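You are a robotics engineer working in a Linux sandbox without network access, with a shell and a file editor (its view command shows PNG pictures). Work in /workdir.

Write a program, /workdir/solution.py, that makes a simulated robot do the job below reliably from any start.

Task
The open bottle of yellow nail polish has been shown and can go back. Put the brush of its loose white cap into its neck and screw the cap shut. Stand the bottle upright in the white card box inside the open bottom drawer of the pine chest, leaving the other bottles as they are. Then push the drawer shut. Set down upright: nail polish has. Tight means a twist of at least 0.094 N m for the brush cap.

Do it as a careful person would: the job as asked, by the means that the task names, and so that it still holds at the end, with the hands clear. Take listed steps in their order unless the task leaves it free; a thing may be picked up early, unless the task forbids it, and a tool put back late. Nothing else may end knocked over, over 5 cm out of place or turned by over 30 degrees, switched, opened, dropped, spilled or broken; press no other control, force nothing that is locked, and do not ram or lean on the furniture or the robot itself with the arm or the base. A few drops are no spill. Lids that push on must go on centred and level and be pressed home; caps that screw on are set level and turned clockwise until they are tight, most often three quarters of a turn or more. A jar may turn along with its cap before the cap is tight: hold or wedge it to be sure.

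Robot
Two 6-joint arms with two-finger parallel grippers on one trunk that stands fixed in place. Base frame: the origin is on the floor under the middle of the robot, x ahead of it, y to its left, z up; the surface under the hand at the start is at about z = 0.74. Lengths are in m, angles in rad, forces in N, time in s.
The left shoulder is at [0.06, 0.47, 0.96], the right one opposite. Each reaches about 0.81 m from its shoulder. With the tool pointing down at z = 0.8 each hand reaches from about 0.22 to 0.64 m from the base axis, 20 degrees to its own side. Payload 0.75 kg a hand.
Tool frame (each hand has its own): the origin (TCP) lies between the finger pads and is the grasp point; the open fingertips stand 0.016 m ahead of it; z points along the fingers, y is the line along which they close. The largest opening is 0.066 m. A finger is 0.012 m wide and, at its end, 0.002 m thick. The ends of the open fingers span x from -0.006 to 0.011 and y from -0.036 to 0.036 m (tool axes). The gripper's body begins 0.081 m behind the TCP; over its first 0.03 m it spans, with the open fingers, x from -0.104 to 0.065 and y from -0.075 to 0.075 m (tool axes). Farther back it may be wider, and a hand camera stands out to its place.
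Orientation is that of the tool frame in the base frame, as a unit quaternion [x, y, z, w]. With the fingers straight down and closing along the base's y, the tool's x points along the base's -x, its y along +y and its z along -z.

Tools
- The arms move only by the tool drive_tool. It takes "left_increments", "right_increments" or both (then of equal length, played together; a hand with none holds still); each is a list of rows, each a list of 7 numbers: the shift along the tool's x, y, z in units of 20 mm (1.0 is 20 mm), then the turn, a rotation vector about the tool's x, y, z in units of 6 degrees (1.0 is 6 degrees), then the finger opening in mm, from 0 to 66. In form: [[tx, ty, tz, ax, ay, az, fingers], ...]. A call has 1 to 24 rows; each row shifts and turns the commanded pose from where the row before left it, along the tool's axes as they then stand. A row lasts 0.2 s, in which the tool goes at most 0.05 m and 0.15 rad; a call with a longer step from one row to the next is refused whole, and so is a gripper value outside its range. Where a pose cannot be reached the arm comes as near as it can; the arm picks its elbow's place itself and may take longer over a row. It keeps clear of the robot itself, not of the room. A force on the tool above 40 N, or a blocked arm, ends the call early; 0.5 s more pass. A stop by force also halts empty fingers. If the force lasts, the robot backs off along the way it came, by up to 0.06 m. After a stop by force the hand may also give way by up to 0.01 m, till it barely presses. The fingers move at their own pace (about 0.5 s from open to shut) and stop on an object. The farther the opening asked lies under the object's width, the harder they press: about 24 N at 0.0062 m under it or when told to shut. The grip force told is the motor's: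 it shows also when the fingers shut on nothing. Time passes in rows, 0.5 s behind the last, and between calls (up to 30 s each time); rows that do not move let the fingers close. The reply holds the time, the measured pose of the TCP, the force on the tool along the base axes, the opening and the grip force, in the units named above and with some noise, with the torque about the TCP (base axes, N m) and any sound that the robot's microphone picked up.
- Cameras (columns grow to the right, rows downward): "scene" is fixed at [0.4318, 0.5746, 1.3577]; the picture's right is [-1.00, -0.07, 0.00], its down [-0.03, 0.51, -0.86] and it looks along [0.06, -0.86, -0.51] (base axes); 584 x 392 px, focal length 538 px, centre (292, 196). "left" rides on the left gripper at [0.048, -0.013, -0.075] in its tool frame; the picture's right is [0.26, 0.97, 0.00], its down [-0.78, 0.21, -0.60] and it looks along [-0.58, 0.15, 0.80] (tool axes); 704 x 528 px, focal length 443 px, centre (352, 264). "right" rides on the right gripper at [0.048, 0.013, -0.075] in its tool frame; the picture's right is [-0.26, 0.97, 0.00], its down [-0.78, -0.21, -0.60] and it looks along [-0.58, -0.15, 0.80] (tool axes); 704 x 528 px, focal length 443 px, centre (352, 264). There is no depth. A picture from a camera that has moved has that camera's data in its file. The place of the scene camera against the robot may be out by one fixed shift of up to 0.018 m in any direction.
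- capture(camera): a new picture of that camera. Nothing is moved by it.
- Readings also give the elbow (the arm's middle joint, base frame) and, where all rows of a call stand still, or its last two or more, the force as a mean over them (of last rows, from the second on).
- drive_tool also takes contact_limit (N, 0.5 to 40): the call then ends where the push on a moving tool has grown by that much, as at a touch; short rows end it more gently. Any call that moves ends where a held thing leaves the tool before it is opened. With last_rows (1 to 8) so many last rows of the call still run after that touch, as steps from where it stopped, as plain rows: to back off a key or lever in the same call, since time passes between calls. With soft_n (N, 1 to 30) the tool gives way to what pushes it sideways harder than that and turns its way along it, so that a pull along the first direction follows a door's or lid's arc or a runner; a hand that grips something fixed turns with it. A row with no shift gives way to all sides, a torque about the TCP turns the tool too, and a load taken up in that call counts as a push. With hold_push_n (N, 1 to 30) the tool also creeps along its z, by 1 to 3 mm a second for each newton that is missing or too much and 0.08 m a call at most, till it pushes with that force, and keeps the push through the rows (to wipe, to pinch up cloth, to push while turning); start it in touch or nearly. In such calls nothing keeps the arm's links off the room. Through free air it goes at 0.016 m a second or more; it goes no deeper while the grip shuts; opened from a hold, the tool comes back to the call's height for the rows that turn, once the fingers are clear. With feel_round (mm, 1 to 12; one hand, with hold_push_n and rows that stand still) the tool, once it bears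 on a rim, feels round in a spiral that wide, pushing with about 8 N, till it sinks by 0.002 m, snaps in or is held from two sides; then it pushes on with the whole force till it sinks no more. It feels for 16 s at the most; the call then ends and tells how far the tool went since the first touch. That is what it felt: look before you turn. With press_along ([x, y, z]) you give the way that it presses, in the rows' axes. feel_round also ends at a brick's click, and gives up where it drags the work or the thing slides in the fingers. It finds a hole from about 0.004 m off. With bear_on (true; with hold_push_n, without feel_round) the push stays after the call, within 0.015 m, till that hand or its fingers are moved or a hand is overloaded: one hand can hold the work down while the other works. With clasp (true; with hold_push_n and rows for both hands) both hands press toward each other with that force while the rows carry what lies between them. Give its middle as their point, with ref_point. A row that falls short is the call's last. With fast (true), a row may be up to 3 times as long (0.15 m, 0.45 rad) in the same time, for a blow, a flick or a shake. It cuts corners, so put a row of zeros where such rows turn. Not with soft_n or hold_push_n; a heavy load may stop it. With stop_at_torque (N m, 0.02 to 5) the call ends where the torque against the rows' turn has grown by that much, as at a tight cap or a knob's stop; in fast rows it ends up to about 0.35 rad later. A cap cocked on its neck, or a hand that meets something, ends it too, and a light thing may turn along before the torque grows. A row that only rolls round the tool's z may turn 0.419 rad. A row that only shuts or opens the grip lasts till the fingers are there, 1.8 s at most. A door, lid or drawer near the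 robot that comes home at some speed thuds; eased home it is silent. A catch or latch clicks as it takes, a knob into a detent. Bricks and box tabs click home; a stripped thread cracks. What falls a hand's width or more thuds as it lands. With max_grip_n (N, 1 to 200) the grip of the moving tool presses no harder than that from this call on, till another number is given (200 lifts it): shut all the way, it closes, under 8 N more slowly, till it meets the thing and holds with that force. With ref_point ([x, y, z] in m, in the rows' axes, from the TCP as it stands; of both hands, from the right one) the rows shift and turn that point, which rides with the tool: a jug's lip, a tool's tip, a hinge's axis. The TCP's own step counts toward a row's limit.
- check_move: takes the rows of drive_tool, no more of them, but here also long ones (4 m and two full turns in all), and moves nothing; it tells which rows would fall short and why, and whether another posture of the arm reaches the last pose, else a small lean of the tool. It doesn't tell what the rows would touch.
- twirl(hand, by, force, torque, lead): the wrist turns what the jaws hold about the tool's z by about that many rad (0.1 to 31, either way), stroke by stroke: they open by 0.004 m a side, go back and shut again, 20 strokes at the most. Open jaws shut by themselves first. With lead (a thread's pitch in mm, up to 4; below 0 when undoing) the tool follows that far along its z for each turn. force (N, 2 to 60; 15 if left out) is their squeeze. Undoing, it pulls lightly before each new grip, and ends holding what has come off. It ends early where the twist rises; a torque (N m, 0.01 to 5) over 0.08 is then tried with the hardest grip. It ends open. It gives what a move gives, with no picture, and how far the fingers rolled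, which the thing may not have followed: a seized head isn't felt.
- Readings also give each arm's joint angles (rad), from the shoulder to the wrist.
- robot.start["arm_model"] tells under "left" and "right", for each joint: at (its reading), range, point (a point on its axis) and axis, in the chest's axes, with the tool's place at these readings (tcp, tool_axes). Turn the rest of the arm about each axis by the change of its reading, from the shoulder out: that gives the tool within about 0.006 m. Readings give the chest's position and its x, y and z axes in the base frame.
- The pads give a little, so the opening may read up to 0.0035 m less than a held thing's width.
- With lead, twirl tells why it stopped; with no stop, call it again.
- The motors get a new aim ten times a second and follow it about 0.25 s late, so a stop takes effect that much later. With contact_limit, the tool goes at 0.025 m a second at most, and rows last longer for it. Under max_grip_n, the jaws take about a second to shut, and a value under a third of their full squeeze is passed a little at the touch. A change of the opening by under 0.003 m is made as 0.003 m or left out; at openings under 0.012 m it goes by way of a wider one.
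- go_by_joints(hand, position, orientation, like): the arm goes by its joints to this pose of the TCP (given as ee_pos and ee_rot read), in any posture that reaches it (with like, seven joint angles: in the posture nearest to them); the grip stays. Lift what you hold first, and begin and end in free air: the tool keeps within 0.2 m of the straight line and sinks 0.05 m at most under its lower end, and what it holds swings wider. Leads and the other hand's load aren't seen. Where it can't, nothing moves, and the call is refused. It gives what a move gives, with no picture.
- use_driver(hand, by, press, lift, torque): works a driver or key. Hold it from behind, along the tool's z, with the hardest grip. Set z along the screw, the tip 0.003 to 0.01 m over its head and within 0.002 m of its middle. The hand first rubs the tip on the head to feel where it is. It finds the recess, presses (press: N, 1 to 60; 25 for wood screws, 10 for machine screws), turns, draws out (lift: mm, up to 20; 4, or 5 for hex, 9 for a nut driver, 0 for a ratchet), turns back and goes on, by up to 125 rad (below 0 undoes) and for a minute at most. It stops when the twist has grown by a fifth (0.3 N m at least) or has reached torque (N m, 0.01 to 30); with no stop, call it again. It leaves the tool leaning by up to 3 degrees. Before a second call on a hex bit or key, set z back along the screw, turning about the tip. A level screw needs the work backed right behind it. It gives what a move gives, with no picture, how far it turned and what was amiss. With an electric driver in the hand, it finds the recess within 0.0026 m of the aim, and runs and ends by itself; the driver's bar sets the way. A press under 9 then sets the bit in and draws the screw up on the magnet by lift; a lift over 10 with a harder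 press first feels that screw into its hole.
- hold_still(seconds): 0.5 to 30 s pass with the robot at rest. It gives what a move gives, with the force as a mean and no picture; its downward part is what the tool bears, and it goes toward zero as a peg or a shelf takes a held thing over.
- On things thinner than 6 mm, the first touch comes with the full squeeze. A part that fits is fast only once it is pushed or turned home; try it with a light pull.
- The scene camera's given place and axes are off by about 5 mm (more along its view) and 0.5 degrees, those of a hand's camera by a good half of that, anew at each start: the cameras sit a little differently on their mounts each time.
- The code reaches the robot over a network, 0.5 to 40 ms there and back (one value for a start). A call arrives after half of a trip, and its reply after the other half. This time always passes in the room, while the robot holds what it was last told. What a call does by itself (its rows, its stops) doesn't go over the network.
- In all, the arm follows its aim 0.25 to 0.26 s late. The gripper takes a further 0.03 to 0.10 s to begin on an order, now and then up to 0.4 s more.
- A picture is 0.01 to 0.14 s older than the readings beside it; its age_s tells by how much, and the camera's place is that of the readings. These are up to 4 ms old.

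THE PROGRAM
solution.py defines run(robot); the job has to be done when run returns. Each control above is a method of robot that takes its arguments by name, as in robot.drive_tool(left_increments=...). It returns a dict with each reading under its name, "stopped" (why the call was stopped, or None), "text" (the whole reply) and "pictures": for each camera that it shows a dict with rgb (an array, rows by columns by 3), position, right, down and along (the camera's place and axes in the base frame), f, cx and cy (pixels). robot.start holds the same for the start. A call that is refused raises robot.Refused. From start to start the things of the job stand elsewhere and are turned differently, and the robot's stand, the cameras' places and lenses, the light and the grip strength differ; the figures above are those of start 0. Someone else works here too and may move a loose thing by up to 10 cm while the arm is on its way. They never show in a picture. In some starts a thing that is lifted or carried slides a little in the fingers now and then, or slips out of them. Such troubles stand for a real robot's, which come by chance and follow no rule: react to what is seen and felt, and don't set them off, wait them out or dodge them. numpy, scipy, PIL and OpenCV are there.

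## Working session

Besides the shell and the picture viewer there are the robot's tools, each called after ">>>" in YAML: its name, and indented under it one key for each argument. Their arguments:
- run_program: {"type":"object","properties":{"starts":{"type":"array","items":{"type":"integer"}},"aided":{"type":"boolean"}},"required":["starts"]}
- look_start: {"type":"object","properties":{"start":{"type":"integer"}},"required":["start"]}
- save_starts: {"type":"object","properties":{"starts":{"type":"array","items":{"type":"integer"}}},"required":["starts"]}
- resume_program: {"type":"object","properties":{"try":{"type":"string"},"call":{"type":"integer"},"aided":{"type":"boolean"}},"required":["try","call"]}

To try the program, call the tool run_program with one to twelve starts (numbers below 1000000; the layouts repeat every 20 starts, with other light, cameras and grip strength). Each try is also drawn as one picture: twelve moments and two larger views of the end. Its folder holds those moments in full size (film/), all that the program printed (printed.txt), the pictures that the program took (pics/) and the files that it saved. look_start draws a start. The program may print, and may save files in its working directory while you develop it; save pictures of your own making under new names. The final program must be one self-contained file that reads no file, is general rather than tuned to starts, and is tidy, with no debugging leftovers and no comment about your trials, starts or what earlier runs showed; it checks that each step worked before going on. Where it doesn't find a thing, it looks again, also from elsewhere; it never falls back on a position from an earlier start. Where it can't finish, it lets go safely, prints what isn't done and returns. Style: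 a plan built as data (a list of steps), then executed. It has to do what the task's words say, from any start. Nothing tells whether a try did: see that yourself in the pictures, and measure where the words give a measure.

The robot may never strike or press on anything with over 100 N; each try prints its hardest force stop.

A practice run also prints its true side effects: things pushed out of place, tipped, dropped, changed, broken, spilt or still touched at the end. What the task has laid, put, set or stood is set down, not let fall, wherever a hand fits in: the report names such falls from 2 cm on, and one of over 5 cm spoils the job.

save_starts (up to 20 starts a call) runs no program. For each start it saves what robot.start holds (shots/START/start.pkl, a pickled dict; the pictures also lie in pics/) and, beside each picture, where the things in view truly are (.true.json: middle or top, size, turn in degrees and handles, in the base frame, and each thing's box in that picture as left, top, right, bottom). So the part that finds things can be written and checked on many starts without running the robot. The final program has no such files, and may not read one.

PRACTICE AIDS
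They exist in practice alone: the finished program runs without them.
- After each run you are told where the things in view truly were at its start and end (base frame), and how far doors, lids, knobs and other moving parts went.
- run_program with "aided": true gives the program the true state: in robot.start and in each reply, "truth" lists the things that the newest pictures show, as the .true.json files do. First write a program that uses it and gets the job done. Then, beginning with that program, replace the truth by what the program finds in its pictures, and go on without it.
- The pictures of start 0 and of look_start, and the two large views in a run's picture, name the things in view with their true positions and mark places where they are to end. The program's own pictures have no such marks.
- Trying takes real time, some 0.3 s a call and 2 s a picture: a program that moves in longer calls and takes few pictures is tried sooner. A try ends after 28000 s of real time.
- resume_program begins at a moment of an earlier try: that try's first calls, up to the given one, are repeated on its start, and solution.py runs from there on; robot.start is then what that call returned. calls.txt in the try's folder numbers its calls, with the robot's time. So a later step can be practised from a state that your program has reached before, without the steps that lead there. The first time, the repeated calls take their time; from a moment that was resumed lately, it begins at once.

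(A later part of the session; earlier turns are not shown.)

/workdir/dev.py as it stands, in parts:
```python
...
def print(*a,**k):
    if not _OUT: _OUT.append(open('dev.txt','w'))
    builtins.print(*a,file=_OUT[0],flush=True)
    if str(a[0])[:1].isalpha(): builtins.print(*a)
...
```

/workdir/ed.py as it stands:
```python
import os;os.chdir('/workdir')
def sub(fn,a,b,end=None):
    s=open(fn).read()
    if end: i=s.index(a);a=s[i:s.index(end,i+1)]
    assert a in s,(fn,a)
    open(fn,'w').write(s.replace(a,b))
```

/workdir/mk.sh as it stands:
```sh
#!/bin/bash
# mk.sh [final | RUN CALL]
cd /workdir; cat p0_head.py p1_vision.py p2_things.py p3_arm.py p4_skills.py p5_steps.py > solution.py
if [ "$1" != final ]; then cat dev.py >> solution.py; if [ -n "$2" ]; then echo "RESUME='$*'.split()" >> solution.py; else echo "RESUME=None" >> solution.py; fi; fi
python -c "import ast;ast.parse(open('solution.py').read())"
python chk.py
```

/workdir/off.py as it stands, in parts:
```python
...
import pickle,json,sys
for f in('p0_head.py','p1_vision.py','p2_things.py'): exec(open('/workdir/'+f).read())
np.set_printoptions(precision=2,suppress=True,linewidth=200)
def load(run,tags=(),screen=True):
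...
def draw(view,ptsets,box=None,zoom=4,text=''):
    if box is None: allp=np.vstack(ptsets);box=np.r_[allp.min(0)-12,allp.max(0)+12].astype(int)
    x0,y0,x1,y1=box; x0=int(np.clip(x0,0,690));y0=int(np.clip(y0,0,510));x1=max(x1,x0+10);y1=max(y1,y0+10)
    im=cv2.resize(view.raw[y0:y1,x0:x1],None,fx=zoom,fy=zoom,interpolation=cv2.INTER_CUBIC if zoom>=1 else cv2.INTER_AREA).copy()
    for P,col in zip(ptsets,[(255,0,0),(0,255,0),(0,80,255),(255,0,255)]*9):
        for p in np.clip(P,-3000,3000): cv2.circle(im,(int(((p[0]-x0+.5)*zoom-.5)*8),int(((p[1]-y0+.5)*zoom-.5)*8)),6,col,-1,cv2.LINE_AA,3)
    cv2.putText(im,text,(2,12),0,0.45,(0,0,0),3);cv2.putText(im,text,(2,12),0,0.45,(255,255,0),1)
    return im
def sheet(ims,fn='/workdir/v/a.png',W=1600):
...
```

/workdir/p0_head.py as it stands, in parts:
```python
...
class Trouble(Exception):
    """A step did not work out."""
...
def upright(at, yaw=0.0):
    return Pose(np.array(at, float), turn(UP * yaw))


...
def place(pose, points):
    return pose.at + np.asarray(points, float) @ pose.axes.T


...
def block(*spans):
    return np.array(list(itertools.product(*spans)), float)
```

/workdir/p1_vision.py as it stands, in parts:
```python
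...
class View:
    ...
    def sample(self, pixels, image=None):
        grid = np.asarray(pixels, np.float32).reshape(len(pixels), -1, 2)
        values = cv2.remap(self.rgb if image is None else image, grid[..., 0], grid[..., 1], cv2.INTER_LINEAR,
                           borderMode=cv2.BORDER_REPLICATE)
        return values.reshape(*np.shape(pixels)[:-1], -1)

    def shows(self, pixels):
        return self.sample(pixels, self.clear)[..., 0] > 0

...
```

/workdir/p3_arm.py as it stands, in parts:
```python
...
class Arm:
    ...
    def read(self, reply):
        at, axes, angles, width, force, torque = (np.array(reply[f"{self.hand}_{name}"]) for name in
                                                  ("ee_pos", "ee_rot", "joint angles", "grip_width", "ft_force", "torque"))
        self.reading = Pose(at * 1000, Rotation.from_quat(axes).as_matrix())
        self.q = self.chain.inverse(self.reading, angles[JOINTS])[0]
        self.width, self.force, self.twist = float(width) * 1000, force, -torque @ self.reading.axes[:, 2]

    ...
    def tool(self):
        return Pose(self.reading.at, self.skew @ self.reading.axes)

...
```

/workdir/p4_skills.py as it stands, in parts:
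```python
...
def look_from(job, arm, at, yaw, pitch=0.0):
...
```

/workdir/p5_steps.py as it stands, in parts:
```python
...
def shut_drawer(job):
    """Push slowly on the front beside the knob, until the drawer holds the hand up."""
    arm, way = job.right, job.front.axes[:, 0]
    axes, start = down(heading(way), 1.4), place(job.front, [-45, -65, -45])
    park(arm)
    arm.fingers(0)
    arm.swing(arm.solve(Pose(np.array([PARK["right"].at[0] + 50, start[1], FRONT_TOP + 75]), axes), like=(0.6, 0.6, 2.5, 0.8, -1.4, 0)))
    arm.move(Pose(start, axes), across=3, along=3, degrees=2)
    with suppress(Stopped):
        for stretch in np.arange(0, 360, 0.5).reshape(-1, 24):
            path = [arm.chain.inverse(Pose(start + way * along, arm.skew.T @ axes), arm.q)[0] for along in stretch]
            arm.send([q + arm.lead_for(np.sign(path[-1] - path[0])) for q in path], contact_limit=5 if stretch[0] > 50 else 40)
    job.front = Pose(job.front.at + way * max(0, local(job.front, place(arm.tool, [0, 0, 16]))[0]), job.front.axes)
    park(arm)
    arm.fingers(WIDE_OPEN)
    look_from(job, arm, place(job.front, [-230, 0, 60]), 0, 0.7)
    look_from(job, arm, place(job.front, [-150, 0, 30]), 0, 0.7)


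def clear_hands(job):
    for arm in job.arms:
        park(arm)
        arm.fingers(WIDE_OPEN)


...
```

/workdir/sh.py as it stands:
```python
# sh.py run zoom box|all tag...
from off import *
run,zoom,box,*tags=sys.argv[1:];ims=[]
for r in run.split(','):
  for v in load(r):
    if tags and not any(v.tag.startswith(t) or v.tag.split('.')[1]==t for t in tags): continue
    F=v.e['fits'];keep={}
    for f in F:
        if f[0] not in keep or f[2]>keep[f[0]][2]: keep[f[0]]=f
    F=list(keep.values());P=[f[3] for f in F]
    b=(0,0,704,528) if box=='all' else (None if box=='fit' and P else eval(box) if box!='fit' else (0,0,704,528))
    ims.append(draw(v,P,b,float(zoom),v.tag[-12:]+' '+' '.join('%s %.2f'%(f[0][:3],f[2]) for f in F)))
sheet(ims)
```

View /workdir/runs/034_start124/film.png

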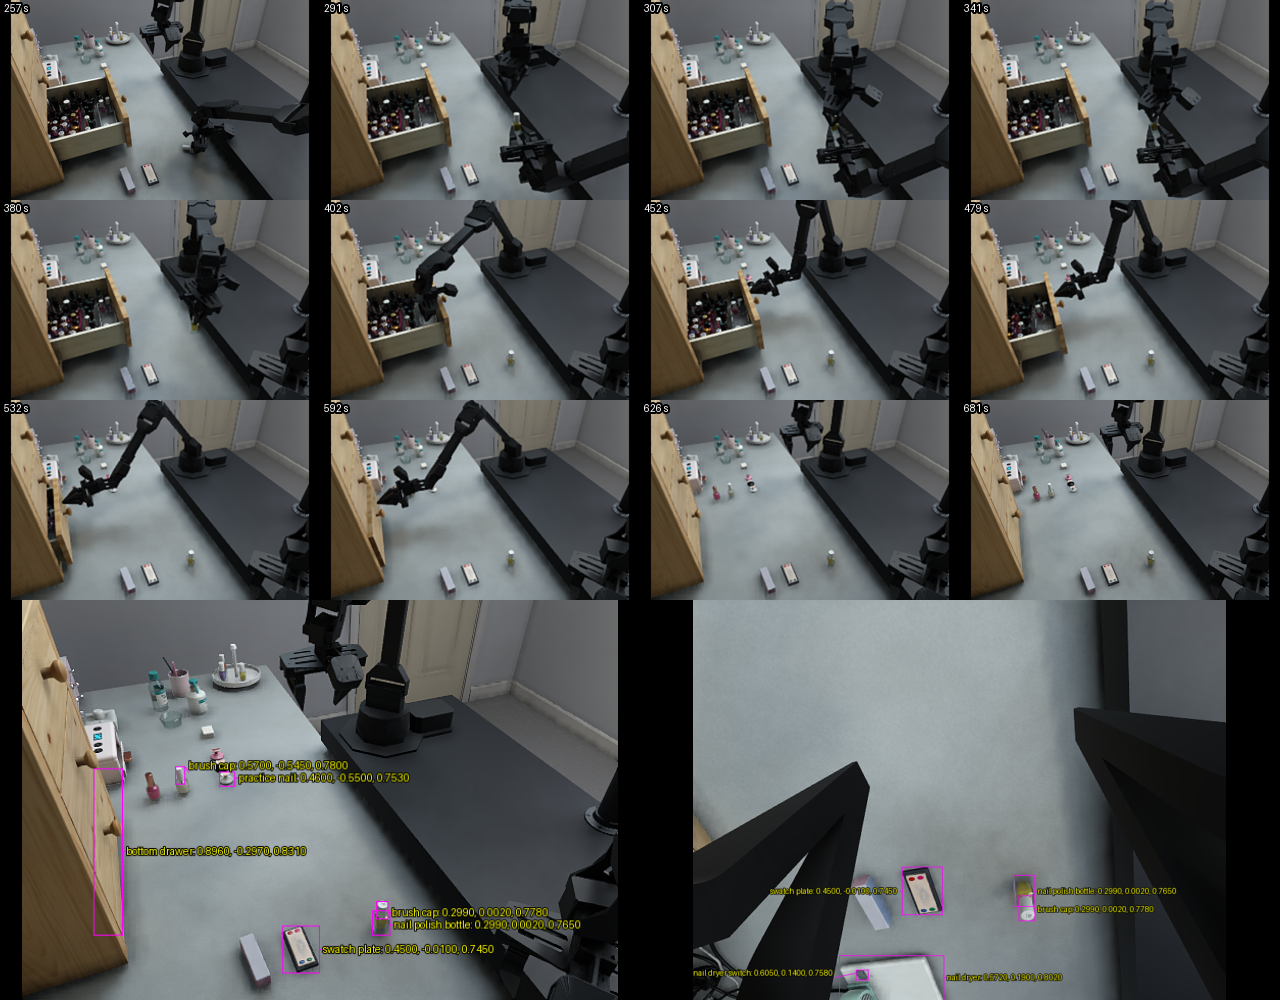

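```bash
cd /workdir && diff <(head -268 runs/033_start124/calls.txt) <(head -268 runs/034_start124/calls.txt) | head -20; sed -n 165,175p runs/033_start124/calls.txt; sed -n 228,268p runs/033_start124/calls.txt | tr '\n' ';'; grep -v "settle" runs/034_start124/dev.txt | cut -c1-120 | sed -n '20,200p' | grep -v "^  push \[[345]"; python sh.py 034_start124 0.7 all
```

```text
196,268c196,268
< 196 310.4 s drive_tool
< 197 313.9 s drive_tool
< 198 315.0 s drive_tool
< 199 316.1 s drive_tool
< 200 317.2 s drive_tool
< 201 318.4 s drive_tool
< 202 319.5 s drive_tool
< 203 320.5 s hold_still
< 204 320.5 s capture
< 205 322.0 s drive_tool
< 206 323.3 s drive_tool
< 207 324.6 s drive_tool
< 208 326.0 s drive_tool
< 209 327.0 s hold_still
< 210 327.0 s capture
< 211 328.5 s drive_tool
< 212 329.6 s drive_tool
< 213 330.7 s drive_tool
< 214 331.8 s drive_tool
165 251.3 s drive_tool
166 252.6 s drive_tool
167 253.9 s drive_tool
168 255.3 s drive_tool
169 256.6 s drive_tool
170 260.1 s drive_tool
171 260.8 s go_by_joints
172 262.6 s drive_tool
173 268.0 s drive_tool
174 273.4 s drive_tool
175 276.7 s drive_tool
228 347.5 s drive_tool;229 348.6 s drive_tool;230 349.8 s drive_tool;231 350.9 s drive_tool;232 352.2 s drive_tool;233 353.2 s hold_still;234 353.2 s capture;235 358.1 s drive_tool;236 359.4 s drive_tool;237 360.7 s drive_tool;238 362.1 s drive_tool;239 363.4 s drive_tool;240 364.7 s drive_tool;241 366.0 s drive_tool;242 367.0 s hold_still;243 367.0 s capture;244 368.5 s drive_tool;245 370.2 s drive_tool;246 372.5 s drive_tool;247 374.7 s drive_tool;248 379.0 s drive_tool;249 380.0 s hold_still;250 380.0 s capture;251 383.0 s drive_tool;252 387.7 s drive_tool;253 388.7 s hold_still;254 388.8 s capture;255 392.4 s drive_tool;256 393.4 s hold_still;257 393.4 s capture;258 397.4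 s drive_tool;259 398.5 s hold_still;260 398.5 s capture;261 401.4 s drive_tool;262 403.5 s drive_tool;263 407.2 s drive_tool;264 408.2 s hold_still;265 408.3 s capture;266 411.3 s drive_tool;267 415.4 s drive_tool;268 420.7 s drive_tool;  push [ 601.5 -359.3  877.8] [-22.1, -4.0, 8.2]
  push [ 614.3 -359.3  877.7] [-23.7, -4.4, 8.1]
  push [ 626.4 -359.2  877.8] [-23.6, -4.5, 6.9]
  push [ 638.8 -359.4  877.7] [-24.5, -4.4, 8.1]
  push [ 650.6 -359.2  877.4] [-24.6, -5.4, 8.0]
  push [ 663.3 -359.3  877.6] [-23.9, -4.5, 6.7]
  push [ 675.9 -359.3  877.6] [-25.4, -5.6, 6.0]
  push [ 687.7 -359.3  877.6] [-25.4, -3.7, 7.5]
  push [ 699.8 -359.3  877.7] [-27.5, -4.8, 7.0]
  push [ 637.5 -354.8  894.3] [0.8, -0.6, -2.8]
  push [ 575.5 -350.1  974. ] [6.0, 2.0, 0.0]
  push [ 299.9 -300.2 1045.2] [1.6, 0.2, -8.1]
  push [ 300.1 -300.1 1045.1] [0.6, -1.0, -0.2]
  push [ 483.8 -297.2  981.3] [-4.4, -3.9, -5.6]
  push [ 483.8 -297.6  981.7] [-4.0, -2.8, -5.2]
 look 0 call 300 r [ 483.8 -297.6  981.7] yaw -0 w 66.0 skew [-0.3  0.1 -0.6] F [-4.  -2.8 -5.2] Tz 0.01 G 0 | B[299   2
  push [ 564.6 -295.9  952.4] [2.7, 2.6, 1.3]
  push [ 564.7 -295.9  952.5] [4.6, 2.9, 0.0]
 look 1 call 303 r [ 564.7 -295.9  952.5] yaw -0 w 66.0 skew [-0.3  0.1 -0.6] F [4.6 2.9 0. ] Tz 0.06 G 0 | B[299   2 76
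== 18 push the drawer shut: call 303 t 560.9
  push [ 299.1 -301.1 1052.9] [2.8, 3.3, 3.1]
  push [ 299.6 -300.7 1052.7] [0.9, -0.7, 0.1]
  push [ 351.6 -361.  1002.4] [10.7, 6.6, -3.4]
  push [ 562.1 -362.1  920.3] [-11.3, -2.6, 4.4]
  push [ 670.5 -363.9  874.3] [-0.8, 0.2, 0.3]
  push [ 671.3 -363.6  879. ] [-5.3, -1.7, 3.7]
  push [ 682.8 -363.2  878.7] [-13.8, -1.9, 5.7]
  push [ 694.6 -363.4  878.6] [-14.0, -3.2, 5.2]
  push [ 705.8 -362.7  878.3] [-26.4, -3.9, 7.4]
  push [ 715.7 -362.3  877.7] [-1.1, 1.6, 1.7]
STOP stopped in row 23 (right hand): the force on the tool passed its limit at 40 N (the readings are from after the sto
  push [ 715.6 -362.2  877.7] [-10.3, -1.5, 2.8]
  push [ 646.  -362.6  883.7] [-1.6, -1.2, -3.1]
  push [ 577.  -362.   954.5] [2.6, 1.3, -3.0]
  push [ 300.6 -299.5 1046.4] [0.8, -0.9, -8.7]
  push [ 300.8 -299.4 1046.5] [1.8, 0.1, 0.1]
  push [ 502.3 -296.2  985.5] [-0.1, -1.2, -2.3]
  push [ 502.2 -296.3  985.6] [0.0, -0.2, -2.5]
 look 2 call 321 r [ 502.2 -296.3  985.6] yaw -0 w 66.0 skew [-0.3  0.1 -0.6] F [ 0.  -0.2 -2.5] Tz -0.01 G 0 | B[299   
  push [ 581.4 -297.1  954.7] [4.1, 2.4, 0.0]
  push [ 581.5 -297.2  954.8] [4.0, 1.4, 0.2]
 look 3 call 324 r [ 581.5 -297.2  954.8] yaw 0 w 66.0 skew [-0.3  0.1 -0.6] F [4.  1.4 0.2] Tz -0.03 G 0 | B[299   2 76
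== 18 push the drawer shut: call 324 t 621.0
  push [ 299.6 -299.5 1053.8] [1.3, 0.7, 1.0]
  push [ 299.6 -299.5 1053.8] [-0.1, -1.2, -0.5]
  push [ 351.9 -361.1 1002.8] [9.8, 5.8, -3.1]
  push [ 565.5 -361.9  924. ] [-10.7, -2.1, 4.1]
  push [ 685.8 -363.2  876.7] [-6.6, -1.8, 1.0]
  push [ 698.5 -363.4  877.9] [-14.3, -2.3, 4.5]
  push [ 710.1 -362.8  878.4] [-14.5, -2.9, 5.2]
  push [ 715.6 -361.6  877.1] [-4.3, 1.3, 2.0]
STOP stopped in row 18 (right hand): the force on the tool passed its limit at 40 N (the readings are from after the sto
  push [ 715.5 -361.5  877.2] [-6.2, 0.1, 4.0]
  push [ 645.8 -362.4  881.8] [-2.1, -1.1, -4.8]
  push [ 577.5 -363.1  955. ] [4.3, -1.1, -1.1]
  push [ 300.8 -299.9 1045.9] [2.1, -0.3, -8.4]
  push [ 301.  -299.7 1045.9] [1.5, -1.0, 0.4]
  push [ 501.2 -295.7  984.7] [1.6, 0.1, -1.4]
  push [ 501.2 -295.7  984.8] [1.6, 0.7, -1.5]
 look 4 call 340 r [ 501.2 -295.7  984.8] yaw 0 w 66.0 skew [-0.3  0.1 -0.6] F [ 1.6  0.7 -1.5] Tz -0.05 G 0 | B[299   2
  push [ 583.1 -297.5  954. ] [3.1, 0.3, -0.1]
  push [ 583.  -297.4  954. ] [3.4, 0.2, -0.5]
 look 5 call 343 r [ 583.  -297.4  954. ] yaw -0 w 66.0 skew [-0.3  0.1 -0.6] F [ 3.4  0.2 -0.5] Tz -0.04 G 0 | B[299   
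== 19 take the hands away: call 343 t 673.9
The bottle is shut tight and stands in the card box, and the drawer is shut.
END call 346 t 680.9
```

View /workdir/v/a.png

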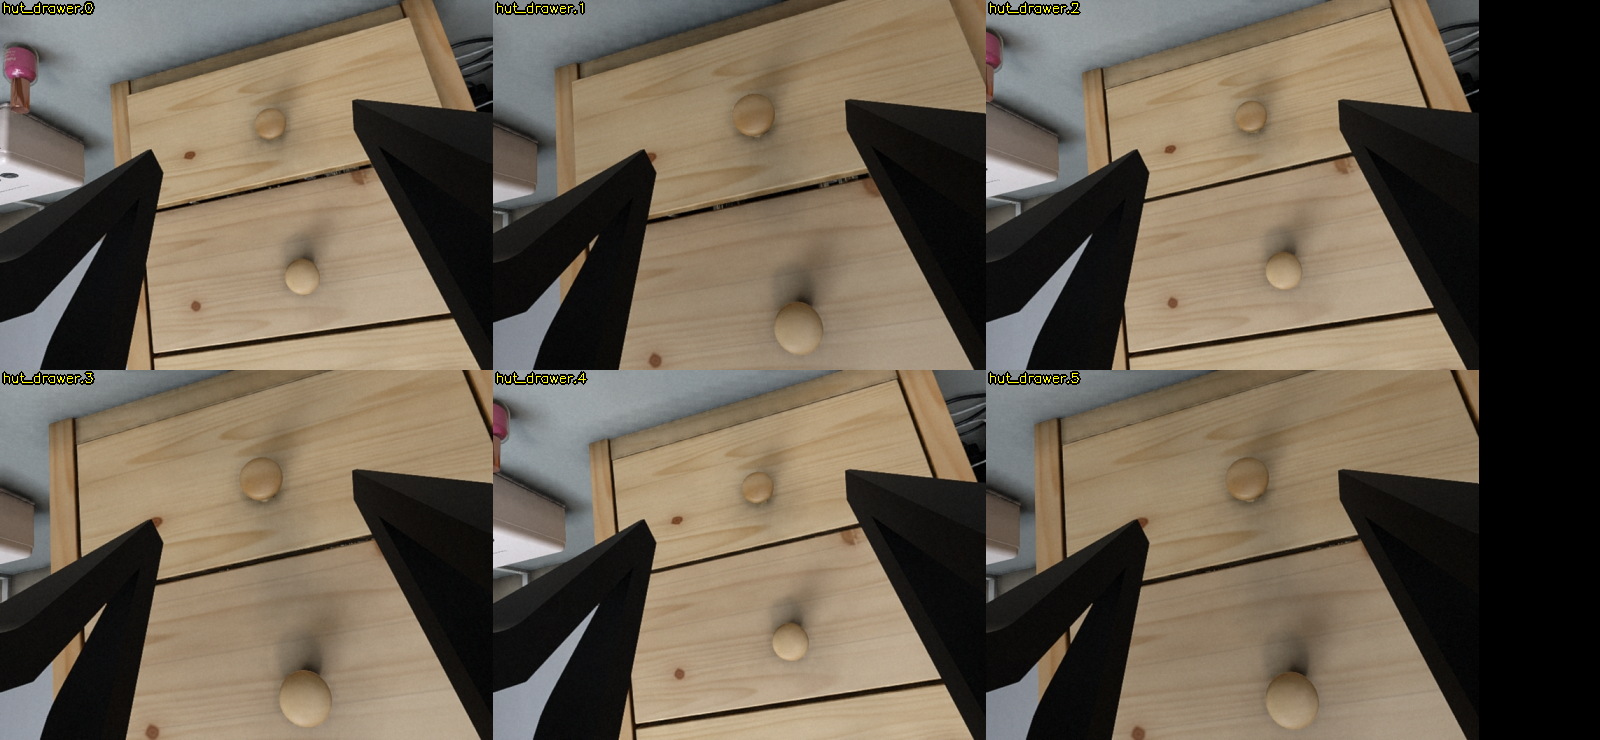

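```bash
cd /workdir && cat >> p2_things.py <<'E'


def is_flush(view, front):
    """Only a front that is flush with the chest shows the dark gaps at both its sides."""
    def shade(side):
        pixels = view.pixels(place(front, block([0], side * np.arange(159, 185, 0.5), range(-130, -10, 5))).reshape(52, -1, 3))
        light, shown = view.sample(pixels)[..., 0] + 5, view.shows(pixels).all(0)
        return np.median((light.min(0) / light[[0, -1]].min(0))[shown]) if shown.sum() > 3 else 0
    return 0 < max(shade(-1), shade(1)) < 0.65
E
cat > f7.py <<'E'
from off import *
src=open('p2_things.py').read();exec(src[src.index('def is_flush'):].replace('return 0 < max(shade(-1), shade(1)) < 0.65','return shade(-1),shade(1)'))
V=load('034_start124')
for i,v in enumerate(V):
    at=V[i//2*2].tool.at-[-230,0,60];at[2]=926
    print(i,at,[np.round(is_flush(v,upright(at+d)),2) for d in ([0,0,0],[0,6,0],[0,-6,0],[6,0,0],[-6,0,0],[0,10,0],[0,-10,0])])
E
python f7.py
```

```text
0 [ 713.8 -297.6  926. ] [array([0.89, 0.74], dtype=float32), array([0.9 , 0.73], dtype=float32), array([0.87, 0.8 ], dtype=float32), array([0.89, 0.77], dtype=float32), array([0.89, 0.74], dtype=float32), array([0.98, 1.  ], dtype=float32), array([1.  , 0.86], dtype=float32)]
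1 [ 713.8 -297.6  926. ] [array([0.92, 0.  ]), array([0.93, 0.  ]), array([1.  , 0.79], dtype=float32), array([0.94, 0.78], dtype=float32), array([1., 0.]), array([0.96, 0.  ]), array([1.  , 0.84], dtype=float32)]
2 [ 732.2 -296.3  926. ] [array([0.2 , 0.19], dtype=float32), array([0.73, 0.19], dtype=float32), array([0.2 , 0.19], dtype=float32), array([0.23, 0.2 ], dtype=float32), array([0.2 , 0.19], dtype=float32), array([1., 1.], dtype=float32), array([0.2 , 0.19], dtype=float32)]
3 [ 732.2 -296.3  926. ] [array([0.2, 0. ]), array([0.49, 0.  ]), array([0.19, 0.19], dtype=float32), array([0.26, 0.19], dtype=float32), array([0.2, 0. ]), array([1., 0.]), array([0.2 , 0.19], dtype=float32)]
4 [ 731.2 -295.7  926. ] [array([0.19, 0.19], dtype=float32), array([0.85, 0.2 ], dtype=float32), array([0.19, 0.2 ], dtype=float32), array([0.25, 0.19], dtype=float32), array([0.19, 0.2 ], dtype=float32), array([1., 1.], dtype=float32), array([0.2 , 0.19], dtype=float32)]
5 [ 731.2 -295.7  926. ] [array([0.19, 0.  ]), array([0.47, 0.  ]), array([0.19, 0.  ]), array([0.27, 0.  ]), array([0.18, 0.  ]), array([1., 0.]), array([0.19, 0.18], dtype=float32)]
```

```bash
cd /workdir && cat > e.py <<'E'
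from ed import *
s=open('p2_things.py').read();s=s[:s.index('def is_flush')]+'''def is_flush(view, front):
    """Only a front that is flush with the chest shows the thin dark gaps at both its sides."""
    def shade(side):
        pixels = view.pixels(place(front, block([0], side * np.arange(150, 195, 0.5), range(-130, -10, 5))).reshape(90, -1, 3))
        light = view.sample(pixels)[..., 0] + 5
        shown = ndimage.minimum_filter(view.shows(pixels), (21, 1))
        darkest = np.where(shown, light / ndimage.grey_closing(light, (21, 1)), 1).min(0)
        return np.percentile(darkest, 35)
    return max(shade(-1), shade(1)) < 0.55
''';open('p2_things.py','w').write(s)
sub('p5_steps.py','''    look_from(job, arm, place(job.front, [-230, 0, 60]), 0, 0.7)
''','''    for viewpoint in (-230, 0, 60), (-260, -20, 90):
        if is_flush(look_from(job, arm, place(job.front, viewpoint), 0, 0.6), job.front):
            return
    raise Trouble("the drawer's front is not flush with the chest")


''','def clear_hands(')
E
python e.py; sed -i "s/return 0 < max(shade(-1), shade(1)) < 0.65/return max(shade(-1), shade(1)) < 0.55/" f7.py; sed -i 's/np.round(is_flush(v,upright(at+d)),2)/np.round(is_flush(v,upright(at+d)),2).tolist().__repr__()[:0]+"%.2f,%.2f"%is_flush(v,upright(at+d))/' f7.py; python f7.py; ./mk.sh 031_start138 326 031_start126 228 027_start110 156
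```

```text
0 [ 713.8 -297.6  926. ] ['0.85,0.41', '0.89,0.75', '0.89,0.83', '0.90,0.83', '0.85,0.35', '0.89,0.76', '0.89,0.83']
1 [ 713.8 -297.6  926. ] ['0.82,0.85', '0.93,0.85', '0.89,0.85', '0.87,0.86', '0.89,0.84', '0.93,0.85', '0.89,0.85']
2 [ 732.2 -296.3  926. ] ['0.20,0.19', '0.20,0.19', '0.20,0.19', '0.20,0.19', '0.20,0.19', '0.20,0.14', '0.20,0.19']
3 [ 732.2 -296.3  926. ] ['0.20,0.91', '0.20,0.91', '0.20,0.91', '0.19,0.36', '0.20,0.96', '0.20,0.91', '0.20,0.91']
4 [ 731.2 -295.7  926. ] ['0.20,0.19', '0.20,0.19', '0.20,0.19', '0.21,0.19', '0.20,0.19', '0.20,0.14', '0.20,0.19']
5 [ 731.2 -295.7  926. ] ['0.19,0.97', '0.19,0.97', '0.19,0.97', '0.19,0.97', '0.19,0.97', '0.19,0.97', '0.19,0.97']
```

>>> resume_program:
  try: "031_start138"
  call: 326
  aided: true

```text
start 138: the program ran to its end; ended at 872 s after 222 calls; force stops 0; side effects: none; picture: runs/035_start138/film.png
truly, at the start (base frame, m): nail polish bottle middle [0.275, -0.115, 0.765], turned 180.0 degrees; bottom drawer middle [0.593, -0.247, 0.831], slid to 0.253 (shut 0.0, open 0.27); brush cap middle [0.28, 0.0, 0.769], turned -90.0 degrees; swatch plate middle [0.4, 0.04, 0.745], turned -90.0 degrees; brush cap middle [0.502, -0.125, 0.84], turned -94.0 degrees; brush cap middle [0.495, -0.271, 0.84], turned -94.0 degrees; buffing block middle [0.48, 0.04, 0.752], turned -86.0 degrees; nail polish bottle middle [0.502, -0.125, 0.827], turned -94.0 degrees; brush cap middle [0.495, -0.362, 0.836], turned -60.0 degrees; brush cap middle [0.542, -0.266, 0.843], turned -98.0 degrees; brush cap middle [0.566, -0.122, 0.843], turned -70.0 degrees; nail polish bottle middle [0.495, -0.271, 0.827], turned -94.0 degrees; brush cap middle [0.531, -0.319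, 0.833], turned -120.0 degrees; brush cap middle [0.539, -0.294, 0.833], turned -50.0 degrees; brush cap middle [0.545, -0.21, 0.843], turned -80.0 degrees; brush cap middle [0.555, -0.239, 0.843], turned -90.0 degrees
truly, at the end (base frame, m): nail polish bottle middle [0.745, -0.179, 0.827], turned -102.0 degrees; bottom drawer middle [0.846, -0.247, 0.831], slid to -0.0 (shut 0.0, open 0.27); brush cap middle [0.41, 0.42, 0.779], turned -90.0 degrees; settled polish bottle middle [0.41, 0.42, 0.765], turned -90.0 degrees; face cloth middle [0.252, 0.538, 0.743], its own corners [[0.13, 0.64, 0.744], [0.148, 0.424, 0.743], [0.367, 0.44, 0.743], [0.35, 0.657, 0.743]], 100% lying open; nail dryer middle [0.522, 0.24, 0.802], turned -90.0 degrees; practice nail middle [0.41, -0.5, 0.753], turned -90.0 degrees; nail dryer switch middle [0.555, 0.19, 0.758], turned to -11.0 degrees (shut -11.0, open 11.0); brush cap middle [0.52, -0.495, 0.78], turned -90.0 degrees; swatch plate middle [0.4, 0.04, 0.745], turned -90.0 degrees; mixer cup middle [0.582, 0.46, 0.796], turned to 0.0 degrees (shut 0.0, open 360.0); polish mixer middle [0.57, 0.46, 0.761], turned -90.0 degrees; top coat bottle middle [0.52, -0.495, 0.765], turned -90.0 degrees; buffing block middle [0.48, 0.04, 0.752], turned -86.0 degrees; brush cap middle [0.59, -0.495, 0.78], turned -90.0 degrees
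truly, parts that move: bottom drawer slides from 0 (shut) to 270 (open) mm: 253 at the start, -0 to 253 on the way, -0 at the end; dryer fan turns from 0 (shut) to 360 (open) degrees: 0 at the start, 0 to 0 on the way, 0 at the end; nail dryer switch turns from -11 (shut) to 11 (open) degrees: -11 at the start, -11 to -11 on the way, -11 at the end; mixer cup turns from 0 (shut) to 360 (open) degrees: 0 at the start, 0 to 0 on the way, 0 at the end
SHORT pick_up_fallen far as the arm can: row 4 (row 4: the arm would meet the robot's body; short by 0.004 m and 0.0 rad)
SHORT pick_up_fallen r as the arm can: row 1 (row 1: the arm would meet the robot's body; short by 0.008 m and 0.017 rad)
STOP stopped in row 8 (left hand): the held thing left the tool; the commanded pose is now the measured one
Could not pick up what has fallen over: stopped in row 8 (left hand): the held thing left the tool; the commanded pose is now the measured one
SHORT pick_up_fallen far as the arm can: row 6 (row 6: the arm would meet the robot's body; short by 0.003 m and 0.0 rad)
STOP stopped in row 18 (right hand): the force on the tool changed by as much as was asked; the commanded pose now lies on the row's line, as far along as the tool got
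The bottle is shut tight and stands in the card box, and the drawer is shut.
END call 548 t 871.7
```

```bash
cd /workdir && sed 's/skew.*F \[/F[/; s/  */ /g; s/\[ /[/g' runs/035_start138/dev.txt | cut -c1-150 | grep -v "^ push\|^ roll" | sed 's/\] \[-[0-9 -]*\]$/]/' | awk '/^== 3 /{f=1} /^== [4-9] /{f=0} !(f && /^ (cap|bottle|brush)/)' | head -120; python sh.py 035_start138 0.55 all pick_up
```

```text
== 3 find the bottle and its cap: call 326 t 0
 look 0 call 332 r [299.4 -167.1 1044.9] yaw 90 w 52.4 F[6. 10.3 4. ] Tz -0.06 G 0 | B[203 109 753] y-51.0 t90 C[194 119 753] y39.0 t90
 lying 0.75 [185.1 141.5 752.7] rel [-362.4 111.3 223.6] lean 90.6 yaw -80
 lying 0.46 [411.8 57. 757.7] rel [-278.3 -115.4 233.7] lean 90.4 yaw -128
 look 1 call 335 r [269.3 -119.9 1016. ] yaw 35 w 52.4 F[3.6 6.7 3. ] Tz -0.01 G 0 | B[203 109 753] y-51.0 t90 C[194 119 753] y39.0 t90
 lying 0.64 [182.8 137.8 753.5] rel [-102.8 261.8 252.4] lean 91.0 yaw -69
 look 2 call 338 r [330.1 -90. 996.8] yaw 149 w 52.4 F[5.7 8.4 4.5] Tz -0.00 G 0 | B[203 109 753] y-51.0 t90
 lying 0.78 [179.4 146. 752.2] rel [-273.9 -125.5 217.9] lean 89.2 yaw 64
 lying 0.45 [408.2 59.2 757.4] rel [-33.7 -168.7 236.7] lean 89.0 yaw 31
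 look 3 call 341 r [300.9 -330. 1059. ] yaw 90 w 52.4 F[3. 3.8 1.2] Tz 0.07 G 0 | B[203 109 753] y-51.0 t90 C[194 119 753] y39.0 t90
 lying 0.75 [186.6 145.2 748.8] rel [-545.8 114.8 154.9] lean 90.5 yaw -104
 look 4 call 344 r [288.7 -42.4 999.8] yaw 90 w 52.4 F[-5. -11. -4.8] Tz 0.04 G 0 | B[203 109 753] y-51.0 t90 C[194 119 753] y39.0 t90
 lying 0.47 [397.7 59. 752.3] rel [-127.2 -109.5 235. ] lean 90.7 yaw -134
 look 5 call 350 l [300. 220.5 1026.7] yaw -90 w 66.1 F[6.7 -6.9 3.5] Tz -0.05 G 0 | B[203 109 753] y-51.0 t90 C[194 119 753] y39.0 t90
 lying 0.87 [186.8 183.3 744.8] rel [-96.6 -111.1 268.3] lean 88.5 yaw 113
 lying 0.46 [449.7 75.9 740.5] rel [-201.1 152.2 248.2] lean 87.7 yaw -10
== 4 pick up what has fallen over: call 350 t 467.3
 settle 0 [2.5 -2.9 3.5] -> [2.5 -2.9 3.5]
 look 6 call 354 l [261.3 150.3 863.2] yaw -46 w 39.9 F[-3. 2.7 -3.5] Tz 0.02 G 0 | B[203 109 753] y-51.0 t90 C[194 119 753] y39.0 t90
 lying 0.86 [179.8 155.8 748.7] rel [27.3 -24.2 135.8] lean 81.0 yaw 80
 settle 0 [1.6 -1.1 1.7] -> [1.6 -1.1 1.7]
 look 7 call 357 l [230.7 119.1 798. ] yaw -49 w 39.9 F[-2.2 2. -1.4] Tz 0.02 G 0 | B[203 109 753] y-51.0 t90 C[194 119 753] y39.0 t90
 lying 0.74 [176.5 145.7 753.1] rel [43.1 -10.4 60.8] lean 80.7 yaw 82
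 settle 1 [0.8 -1.3 1.2] -> [0.2 -1. 1.1]
 look 8 call 361 l [218.3 109.1 774.4] yaw -49 w 39.9 F[1.8 -2.8 -0.9] Tz 0.01 G 0 | B[203 109 753] y-51.0 t90 C[194 119 753] y39.0 t90
 lying 0.72 [175.2 142.2 754. ] rel [46.7 -5.2 34. ] lean 81.2 yaw 80
SHORT pick_up_fallen far as the arm can: row 4 (row 4: the arm would meet the robot's body; short by 0.004 m and 0.0 rad)
SHORT pick_up_fallen r as the arm can: row 1 (row 1: the arm would meet the robot's body; short by 0.008 m and 0.017 rad)
 settle 2 [-3. -5.3 -8.3] -> [-2.3 -3.3 -5.3]
 settle 1 [0.1 -1.1 3.6] -> [-1. 2.3 0. ]
STOP stopped in row 8 (left hand): the held thing left the tool; the commanded pose is now the measured one
Could not pick up what has fallen over: stopped in row 8 (left hand): the held thing left the tool; the commanded pose is now the measured one
== 3 find the bottle and its cap: call 370 t 494.3
 look 9 call 379 r [298.5 -169.2 1044.5] yaw 90 w 52.4 F[-3.3 -5.2 -4.5] Tz -0.02 G 0 | B[216 65 753] y-78.0 t90 C[213 78 753] y12.0 t90
 lying 0.85 [214.7 106.3 752.4] rel [-329.9 82.3 229.5] lean 89.9 yaw -173
== 4 pick up what has fallen over: call 379 t 510.3
 settle 0 [-0.6 -1.4 5.1] -> [-0.6 -1.4 5.1]
 look 10 call 385 l [268.2 58.8 864. ] yaw -77 w 40.7 F[3.4 -5.3 0.2] Tz -0.00 G 0 | B[216 65 753] y-78.0 t90 C[213 78 753] y12.0 t90
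 lying 0.83 [207.7 117.2 753.1] rel [59.4 -5.2 125.8] lean 82.5 yaw 66
 settle 0 [1.6 -0.5 1.6] -> [1.6 -0.5 1.6]
 look 11 call 388 l [239.7 70.2 804.8] yaw -75 w 40.7 F[1.6 -3.5 0.7] Tz 0.01 G 0 | B[216 65 753] y-78.0 t90 C[213 78 753] y12.0 t90
 lying 0.74 [205.9 110.7 753.3] rel [42.2 -3.9 60.3] lean 81.9 yaw 78
 settle 1 [0.3 -2.1 1.7] -> [-0.2 -0.6 1.1]
 look 12 call 392 l [229.3 63.7 777. ] yaw -75 w 40.7 F[-0.8 1.4 1.4] Tz 0.02 G 0 | B[216 65 753] y-78.0 t90 C[213 78 753] y12.0 t90
 lying 0.68 [204.7 107.2 754.2] rel [46. -4.5 29.8] lean 81.7 yaw 75
 settle 1 [1. -2.3 1.2] -> [0.8 -0.6 0.6]
 settle 1 [1.9 -3.7 6.1] -> [-0.3 1.7 -0.1]
 settle 0 [-0.6 -0.2 0.2] -> [-0.6 -0.2 0.2]
 settle 0 [0.5 -0.4 0.8] -> [0.5 -0.4 0.8]
 look 13 call 407 l [251.6 31.6 863. ] yaw -76 w 40.3 F[-1.3 3.6 -2.6] Tz 0.07 G 0 | B[253 36 753] y-80.0 t90 C[251 49 753] y10.0 t90
 lying 0.82 [245.5 87.5 753.6] rel [55.6 7.9 109.5] lean 87.0 yaw 31
 settle 0 [-0.8 0. 0.8] -> [-0.8 0. 0.8]
 look 14 call 410 l [255.8 39.2 806.6] yaw -79 w 40.3 F[4.1 -7.3 -2. ] Tz -0.01 G 0 | B[253 36 753] y-80.0 t90 C[251 49 753] y10.0 t90
 lying 0.78 [243.5 80. 757.3] rel [42.2 -4.1 49.4] lean 81.6 yaw 69
 settle 1 [2. -0.1 0.6] -> [0.1 0.7 0.1]
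 look 15 call 414 l [252.5 31.2 776.5] yaw -79 w 40.3 F[1.1 -0.1 -2.2] Tz 0.09 G 0 | B[253 36 753] y-80.0 t90 C[251 49 753] y10.0 t90
 lying 0.79 [242.1 75.4 758.3] rel [45.5 -2. 18. ] lean 81.8 yaw 77
SHORT pick_up_fallen far as the arm can: row 6 (row 6: the arm would meet the robot's body; short by 0.003 m and 0.0 rad)
 settle 6 [0.3 -0.7 -2.7] -> [-0.6 0.3 -0.6]
== 5 bring it upright: call 423 t 580.9
 settle 0 [-1.4 0.8 1.9] -> [-1.4 0.8 1.9]
 look 16 call 431 r [312.9 -14. 1065. ] yaw 132 w 44.5 F[-6.6 -10.7 -7.5] Tz 0.03 G 0 | B[315 3 945] y-102.0 t12 C[316 5 958] y-111.0 t12
 cap 0.85 [319.3 9.1 987.5] rel [-10. -12. 79.6] lean 10.8 yaw -0
 settle 2 [1.1 -0.6 3.1] -> [-1. -0.4 1.5]
 look 17 call 436 r [313.5 -14.1 1065.6] yaw 132 w 44.5 F[-3.2 -5.5 -4.3] Tz 0.03 G 0 | B[301 1 934] y-102.0 t1 C[301 1 947] y-112.0 t1
 cap 0.93 [301.8 0.2 976.3] rel [-15.1 8.7 89.5] lean 0.6 yaw -0
 settle 0 [-0.9 0.7 3.7] -> [-0.9 0.7 3.7]
 look 18 call 439 r [302.3 -0.5 1002. ] yaw 132 w 44.5 F[2.4 4.5 2. ] Tz -0.02 G 0 | B[301 0 934] y-102.0 t1 C[301 0 948] y-112.0 t1
 cap 0.89 [301.9 -0.6 977.5] rel [-0.3 0.3 24.5] lean 0.3 yaw -0
 settle 1 [0.6 0.3 4.6] -> [-0.3 0.4 1.5]
 look 19 call 443 r [302.1 -1.1 965.9] yaw 132 w 44.5 F[3.1 6.7 3.7] Tz -0.02 G 0 | B[301 0 934] y-102.0 t1 C[301 0 948] y-112.0 t1
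 cap 0.89 [301.7 -0.1 976.9] rel [-1. -0.2 -11. ] lean 0.8 yaw -0
 settle 9 [-0.5 0.8 1. ] -> [0.2 0.3 -0.6]
 look 20 call 454 r [301.6 -0.5 967.9] yaw 132 w 44.5 F[-8.6 -17.6 -4.8] Tz -0.03 G 0 | B[301 0 935] y-102.0 t1 C[301 0 948] y-112.0 t1
 cap 0.86 [302. -0.6 977.9] rel [0.4 -0.2 -10. ] lean 0.8 yaw -0
== 14 tighten the cap: call 455 t 631.4
 look 21 call 464 r [301.5 0.1 966.2] yaw -163 w 43.7 F[0.6 1.5 2.3] Tz 0.05 G 0 | B[301 0 935] y-102.0 t1 C[301 0 948] y-112.0 t1
 cap 0.81 [302.1 -0.3 977.6] rel [0.4 0.6 -11.4] lean 1.0 yaw -0
 settle 2 [0.5 -0.6 1.4] -> [0.2 -0.4 0.9]
 look 22 call 468 r [302.3 -0.4 966.6] yaw -163 w 43.7 F[-1.3 -1.2 -2.2] Tz 0.03 G 0 | B[301 0 935] y-102.0 t1 C[301 0 949] y-112.0 t1
 cap 0.78 [302.1 -0.4 977.9] rel [-0.2 0. -11.3] lean 1.0 yaw -0
== 15 take the bottle back: call 472 t 651.7
 look 23 call 475 r [302. -0.5 966.6] yaw 177 w 44.1 F[-2.1 -6.1 -0.4] Tz 0.02 G 0 | B[301 0 935] y-102.0 t2 C[301 1 949] y-117.0 t2
 cap 0.90 [301.6 0.2 977.7] rel [-0.3 -0.6 -11.2] lean 1.3 yaw -0
 settle 5 [-0.2 0.2 6.7] -> [0.1 0.2 -0.9]
 look 24 call 483 r [301.6 -0.1 968.7] yaw -180 w 44.1 F[-0.9 -0.5 -1. ] Tz -0.02 G 0 | B[301 0 936] y-102.0 t2 C[301 1 949] y-117.0 t2
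 cap 0.91 [302. 0.2 978.2] rel [1.3 -0.2 -9.4] lean 1.1 yaw -0
 look 25 call 490 r [301.4 -0.1 968.5] yaw -180 w 16.7 F[1.6 2.6 -0.5] Tz -0.03 G 21 | B[300 0 936] y-102.0 t2 C[301 1 949] y-117.0 t2
 cap 0.91 [301.6 0.5 978.4] rel [1.2 -0.6 -9.8] lean 1.3 yaw -0
 bottle 0.88 [301.8 -1.4 912.1] rel [-5.2 1.1 56.2] lean 1.4 yaw 77
== 16 stand the bottle in the card box: call 490 t 676.1
 look 26 call 494 r [490.4 -180. 1018.8] yaw 180 w 16.7 F[9.3 7.3 3.9] Tz -0.03 G 21 | B[490 -179 987] y-102.0 t0 C[490 -179 1000] y-117.0 t0
 cap 0.84 [490.4 -179.6 1028.2] rel [0.9 -0.6 -9.4] lean 0.2 yaw -0
 box 0.75 [484.8 -202.3 834.5] rel [-24. 26. 182.3] lean 0.2 yaw -4
 box 0.76 [484.8 -202.3 834.5] rel [-24.1 26. 182.3] lean 0.2 yaw -4
 box 0.58 [490.8 -202.7 834.4] rel [-18.1 26.4 183. ] lean 0.2 yaw -4
 box 0.58 [490.8 -202.7 834.4] rel [-18.1 26.4 183. ] lean 0.2 yaw -4
 box 0.57 [490.8 -202.7 834.4] rel [-18.1 26.4 183. ] lean 0.2 yaw -4
 settle 0 [0.4 0.5 -1. ] -> [0.4 0.5 -1. ]
 look 27 call 497 r [489.9 -182. 904.7] yaw -180 w 16.7 F[5.3 3.6 -0.2] Tz 0.04 G 21 | B[490 -181 873] y-102.0 t0 C[490 -181 886] y-117.0 t0
 cap 0.88 [489.9 -181.6 914.4] rel [1. -0.6 -9.6] lean 0.2 yaw -0
 settle 0 [-0.5 -0. -0.4] -> [-0.5 -0. -0.4]
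 look 28 call 500 r [490.7 -181.3 868.9] yaw -180 w 16.7 F[3.5 1.8 -0.1] Tz 0.06 G 21 | 
 cap 0.85 [490.8 -181. 878.6] rel [1.1 -0.5 -9.7] lean 0.1 yaw -0
== 17 see that the bottle stands in the box: call 502 t 698.3
 look 29 call 505 r [489.4 -180.7 917.5] yaw -179 w 30.0 F[6.4 4. 0.6] Tz -0.00 G 0 | 
 cap 0.96 [492. -180. 868.4] rel [-2.7 -0. 49.1] lean 0.3 yaw 0
== 18 push the drawer shut: call 506 t 706.1
 settle 0 [0.6 -1.3 -2.5] -> [0.6 -1.3 -2.5]
STOP stopped in row 18 (right hand): the force on the tool changed by as much as was asked; the commanded pose now lies on the row's line, as far alon
 look 30 call 542 r [453.3 -247.7 983.3] yaw -0 w 65.7 F[3.2 3.3 0.4] Tz 0.04 G 0 | 
 look 31 call 545 r [421.5 -266.6 1012.8] yaw -0 w 65.7 F[1.8 1.8 0. ] Tz -0.01 G 0 | 
== 19 take the hands away: call 545 t 865.2
The bottle is shut tight and stands in the card box, and the drawer is shut.
END call 548 t 871.7
```

View /workdir/v/a.png

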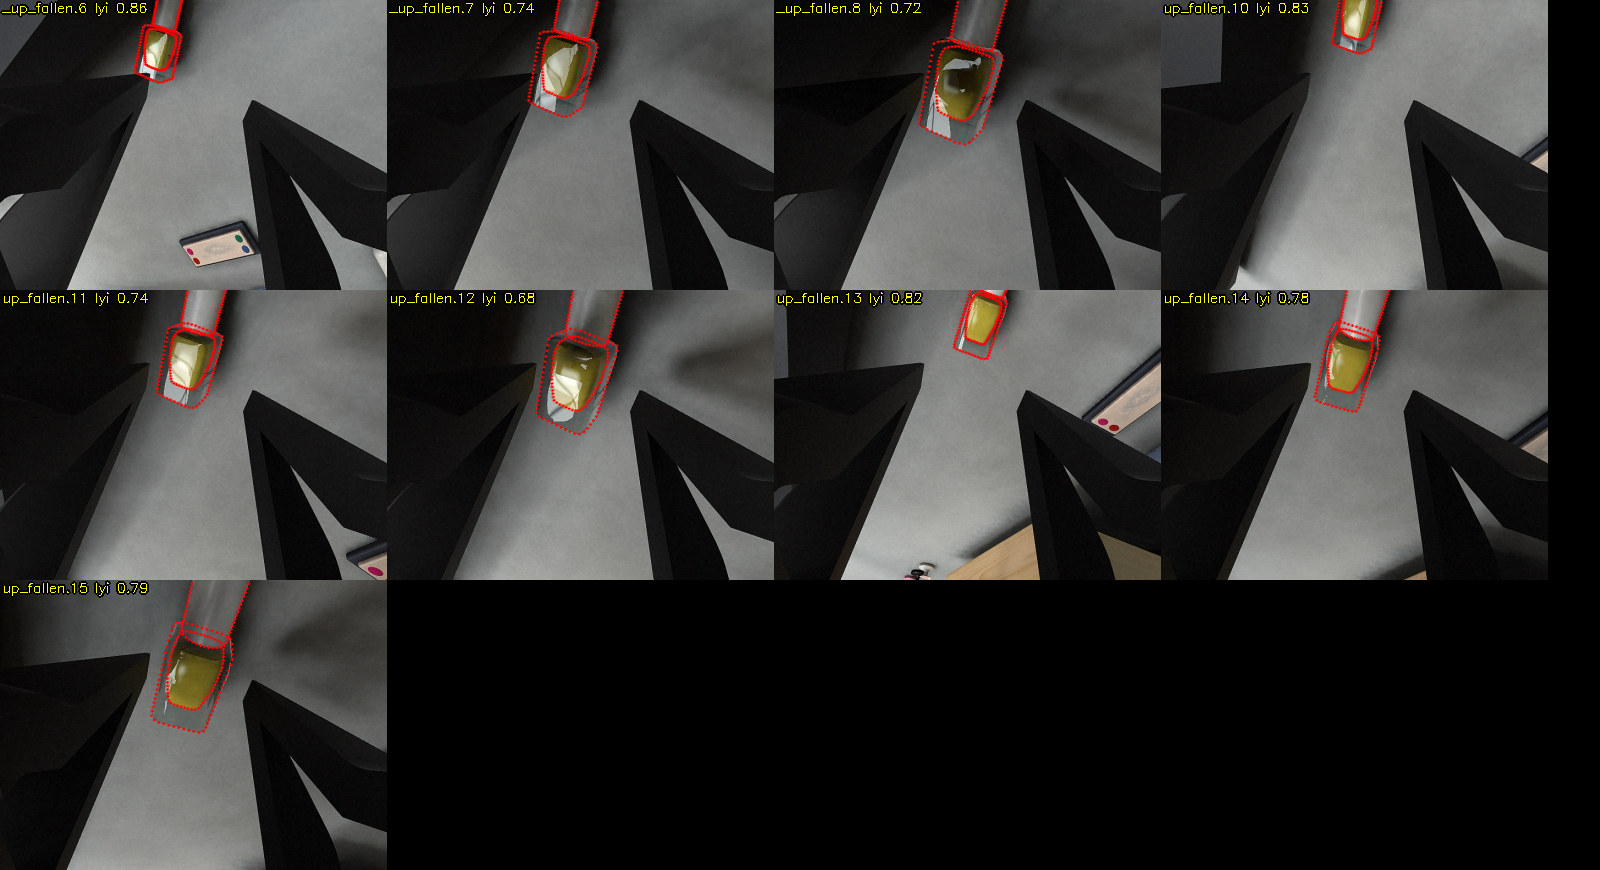

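```bash
cd /workdir && cat > f7.py <<'E'
from off import *
src=open('p2_things.py').read();exec(src[src.index('def is_flush'):].replace('return max(shade(-1), shade(1)) < 0.55','return shade(-1),shade(1)'))
ims=[]
for r in sys.argv[1:]:
  V=load(r,['shut_dr'])
  for i,v in enumerate(V):
    at=V[0].tool.at-[-230,0,60];at[2]=926;f=upright(at)
    print(r,i,at,"%.2f,%.2f"%is_flush(v,f))
    ims.append(draw(v,[v.pixels(place(f,block([0],[-195,-150,150,195],range(-130,-10,5))))],(0,0,704,528),0.75))
sheet(ims)
E
python f7.py 035_start138
```

```text
035_start138 0 [ 683.3 -247.7  926. ] 1.00,0.22
035_start138 1 [ 683.3 -247.7  926. ] 0.22,0.21
```

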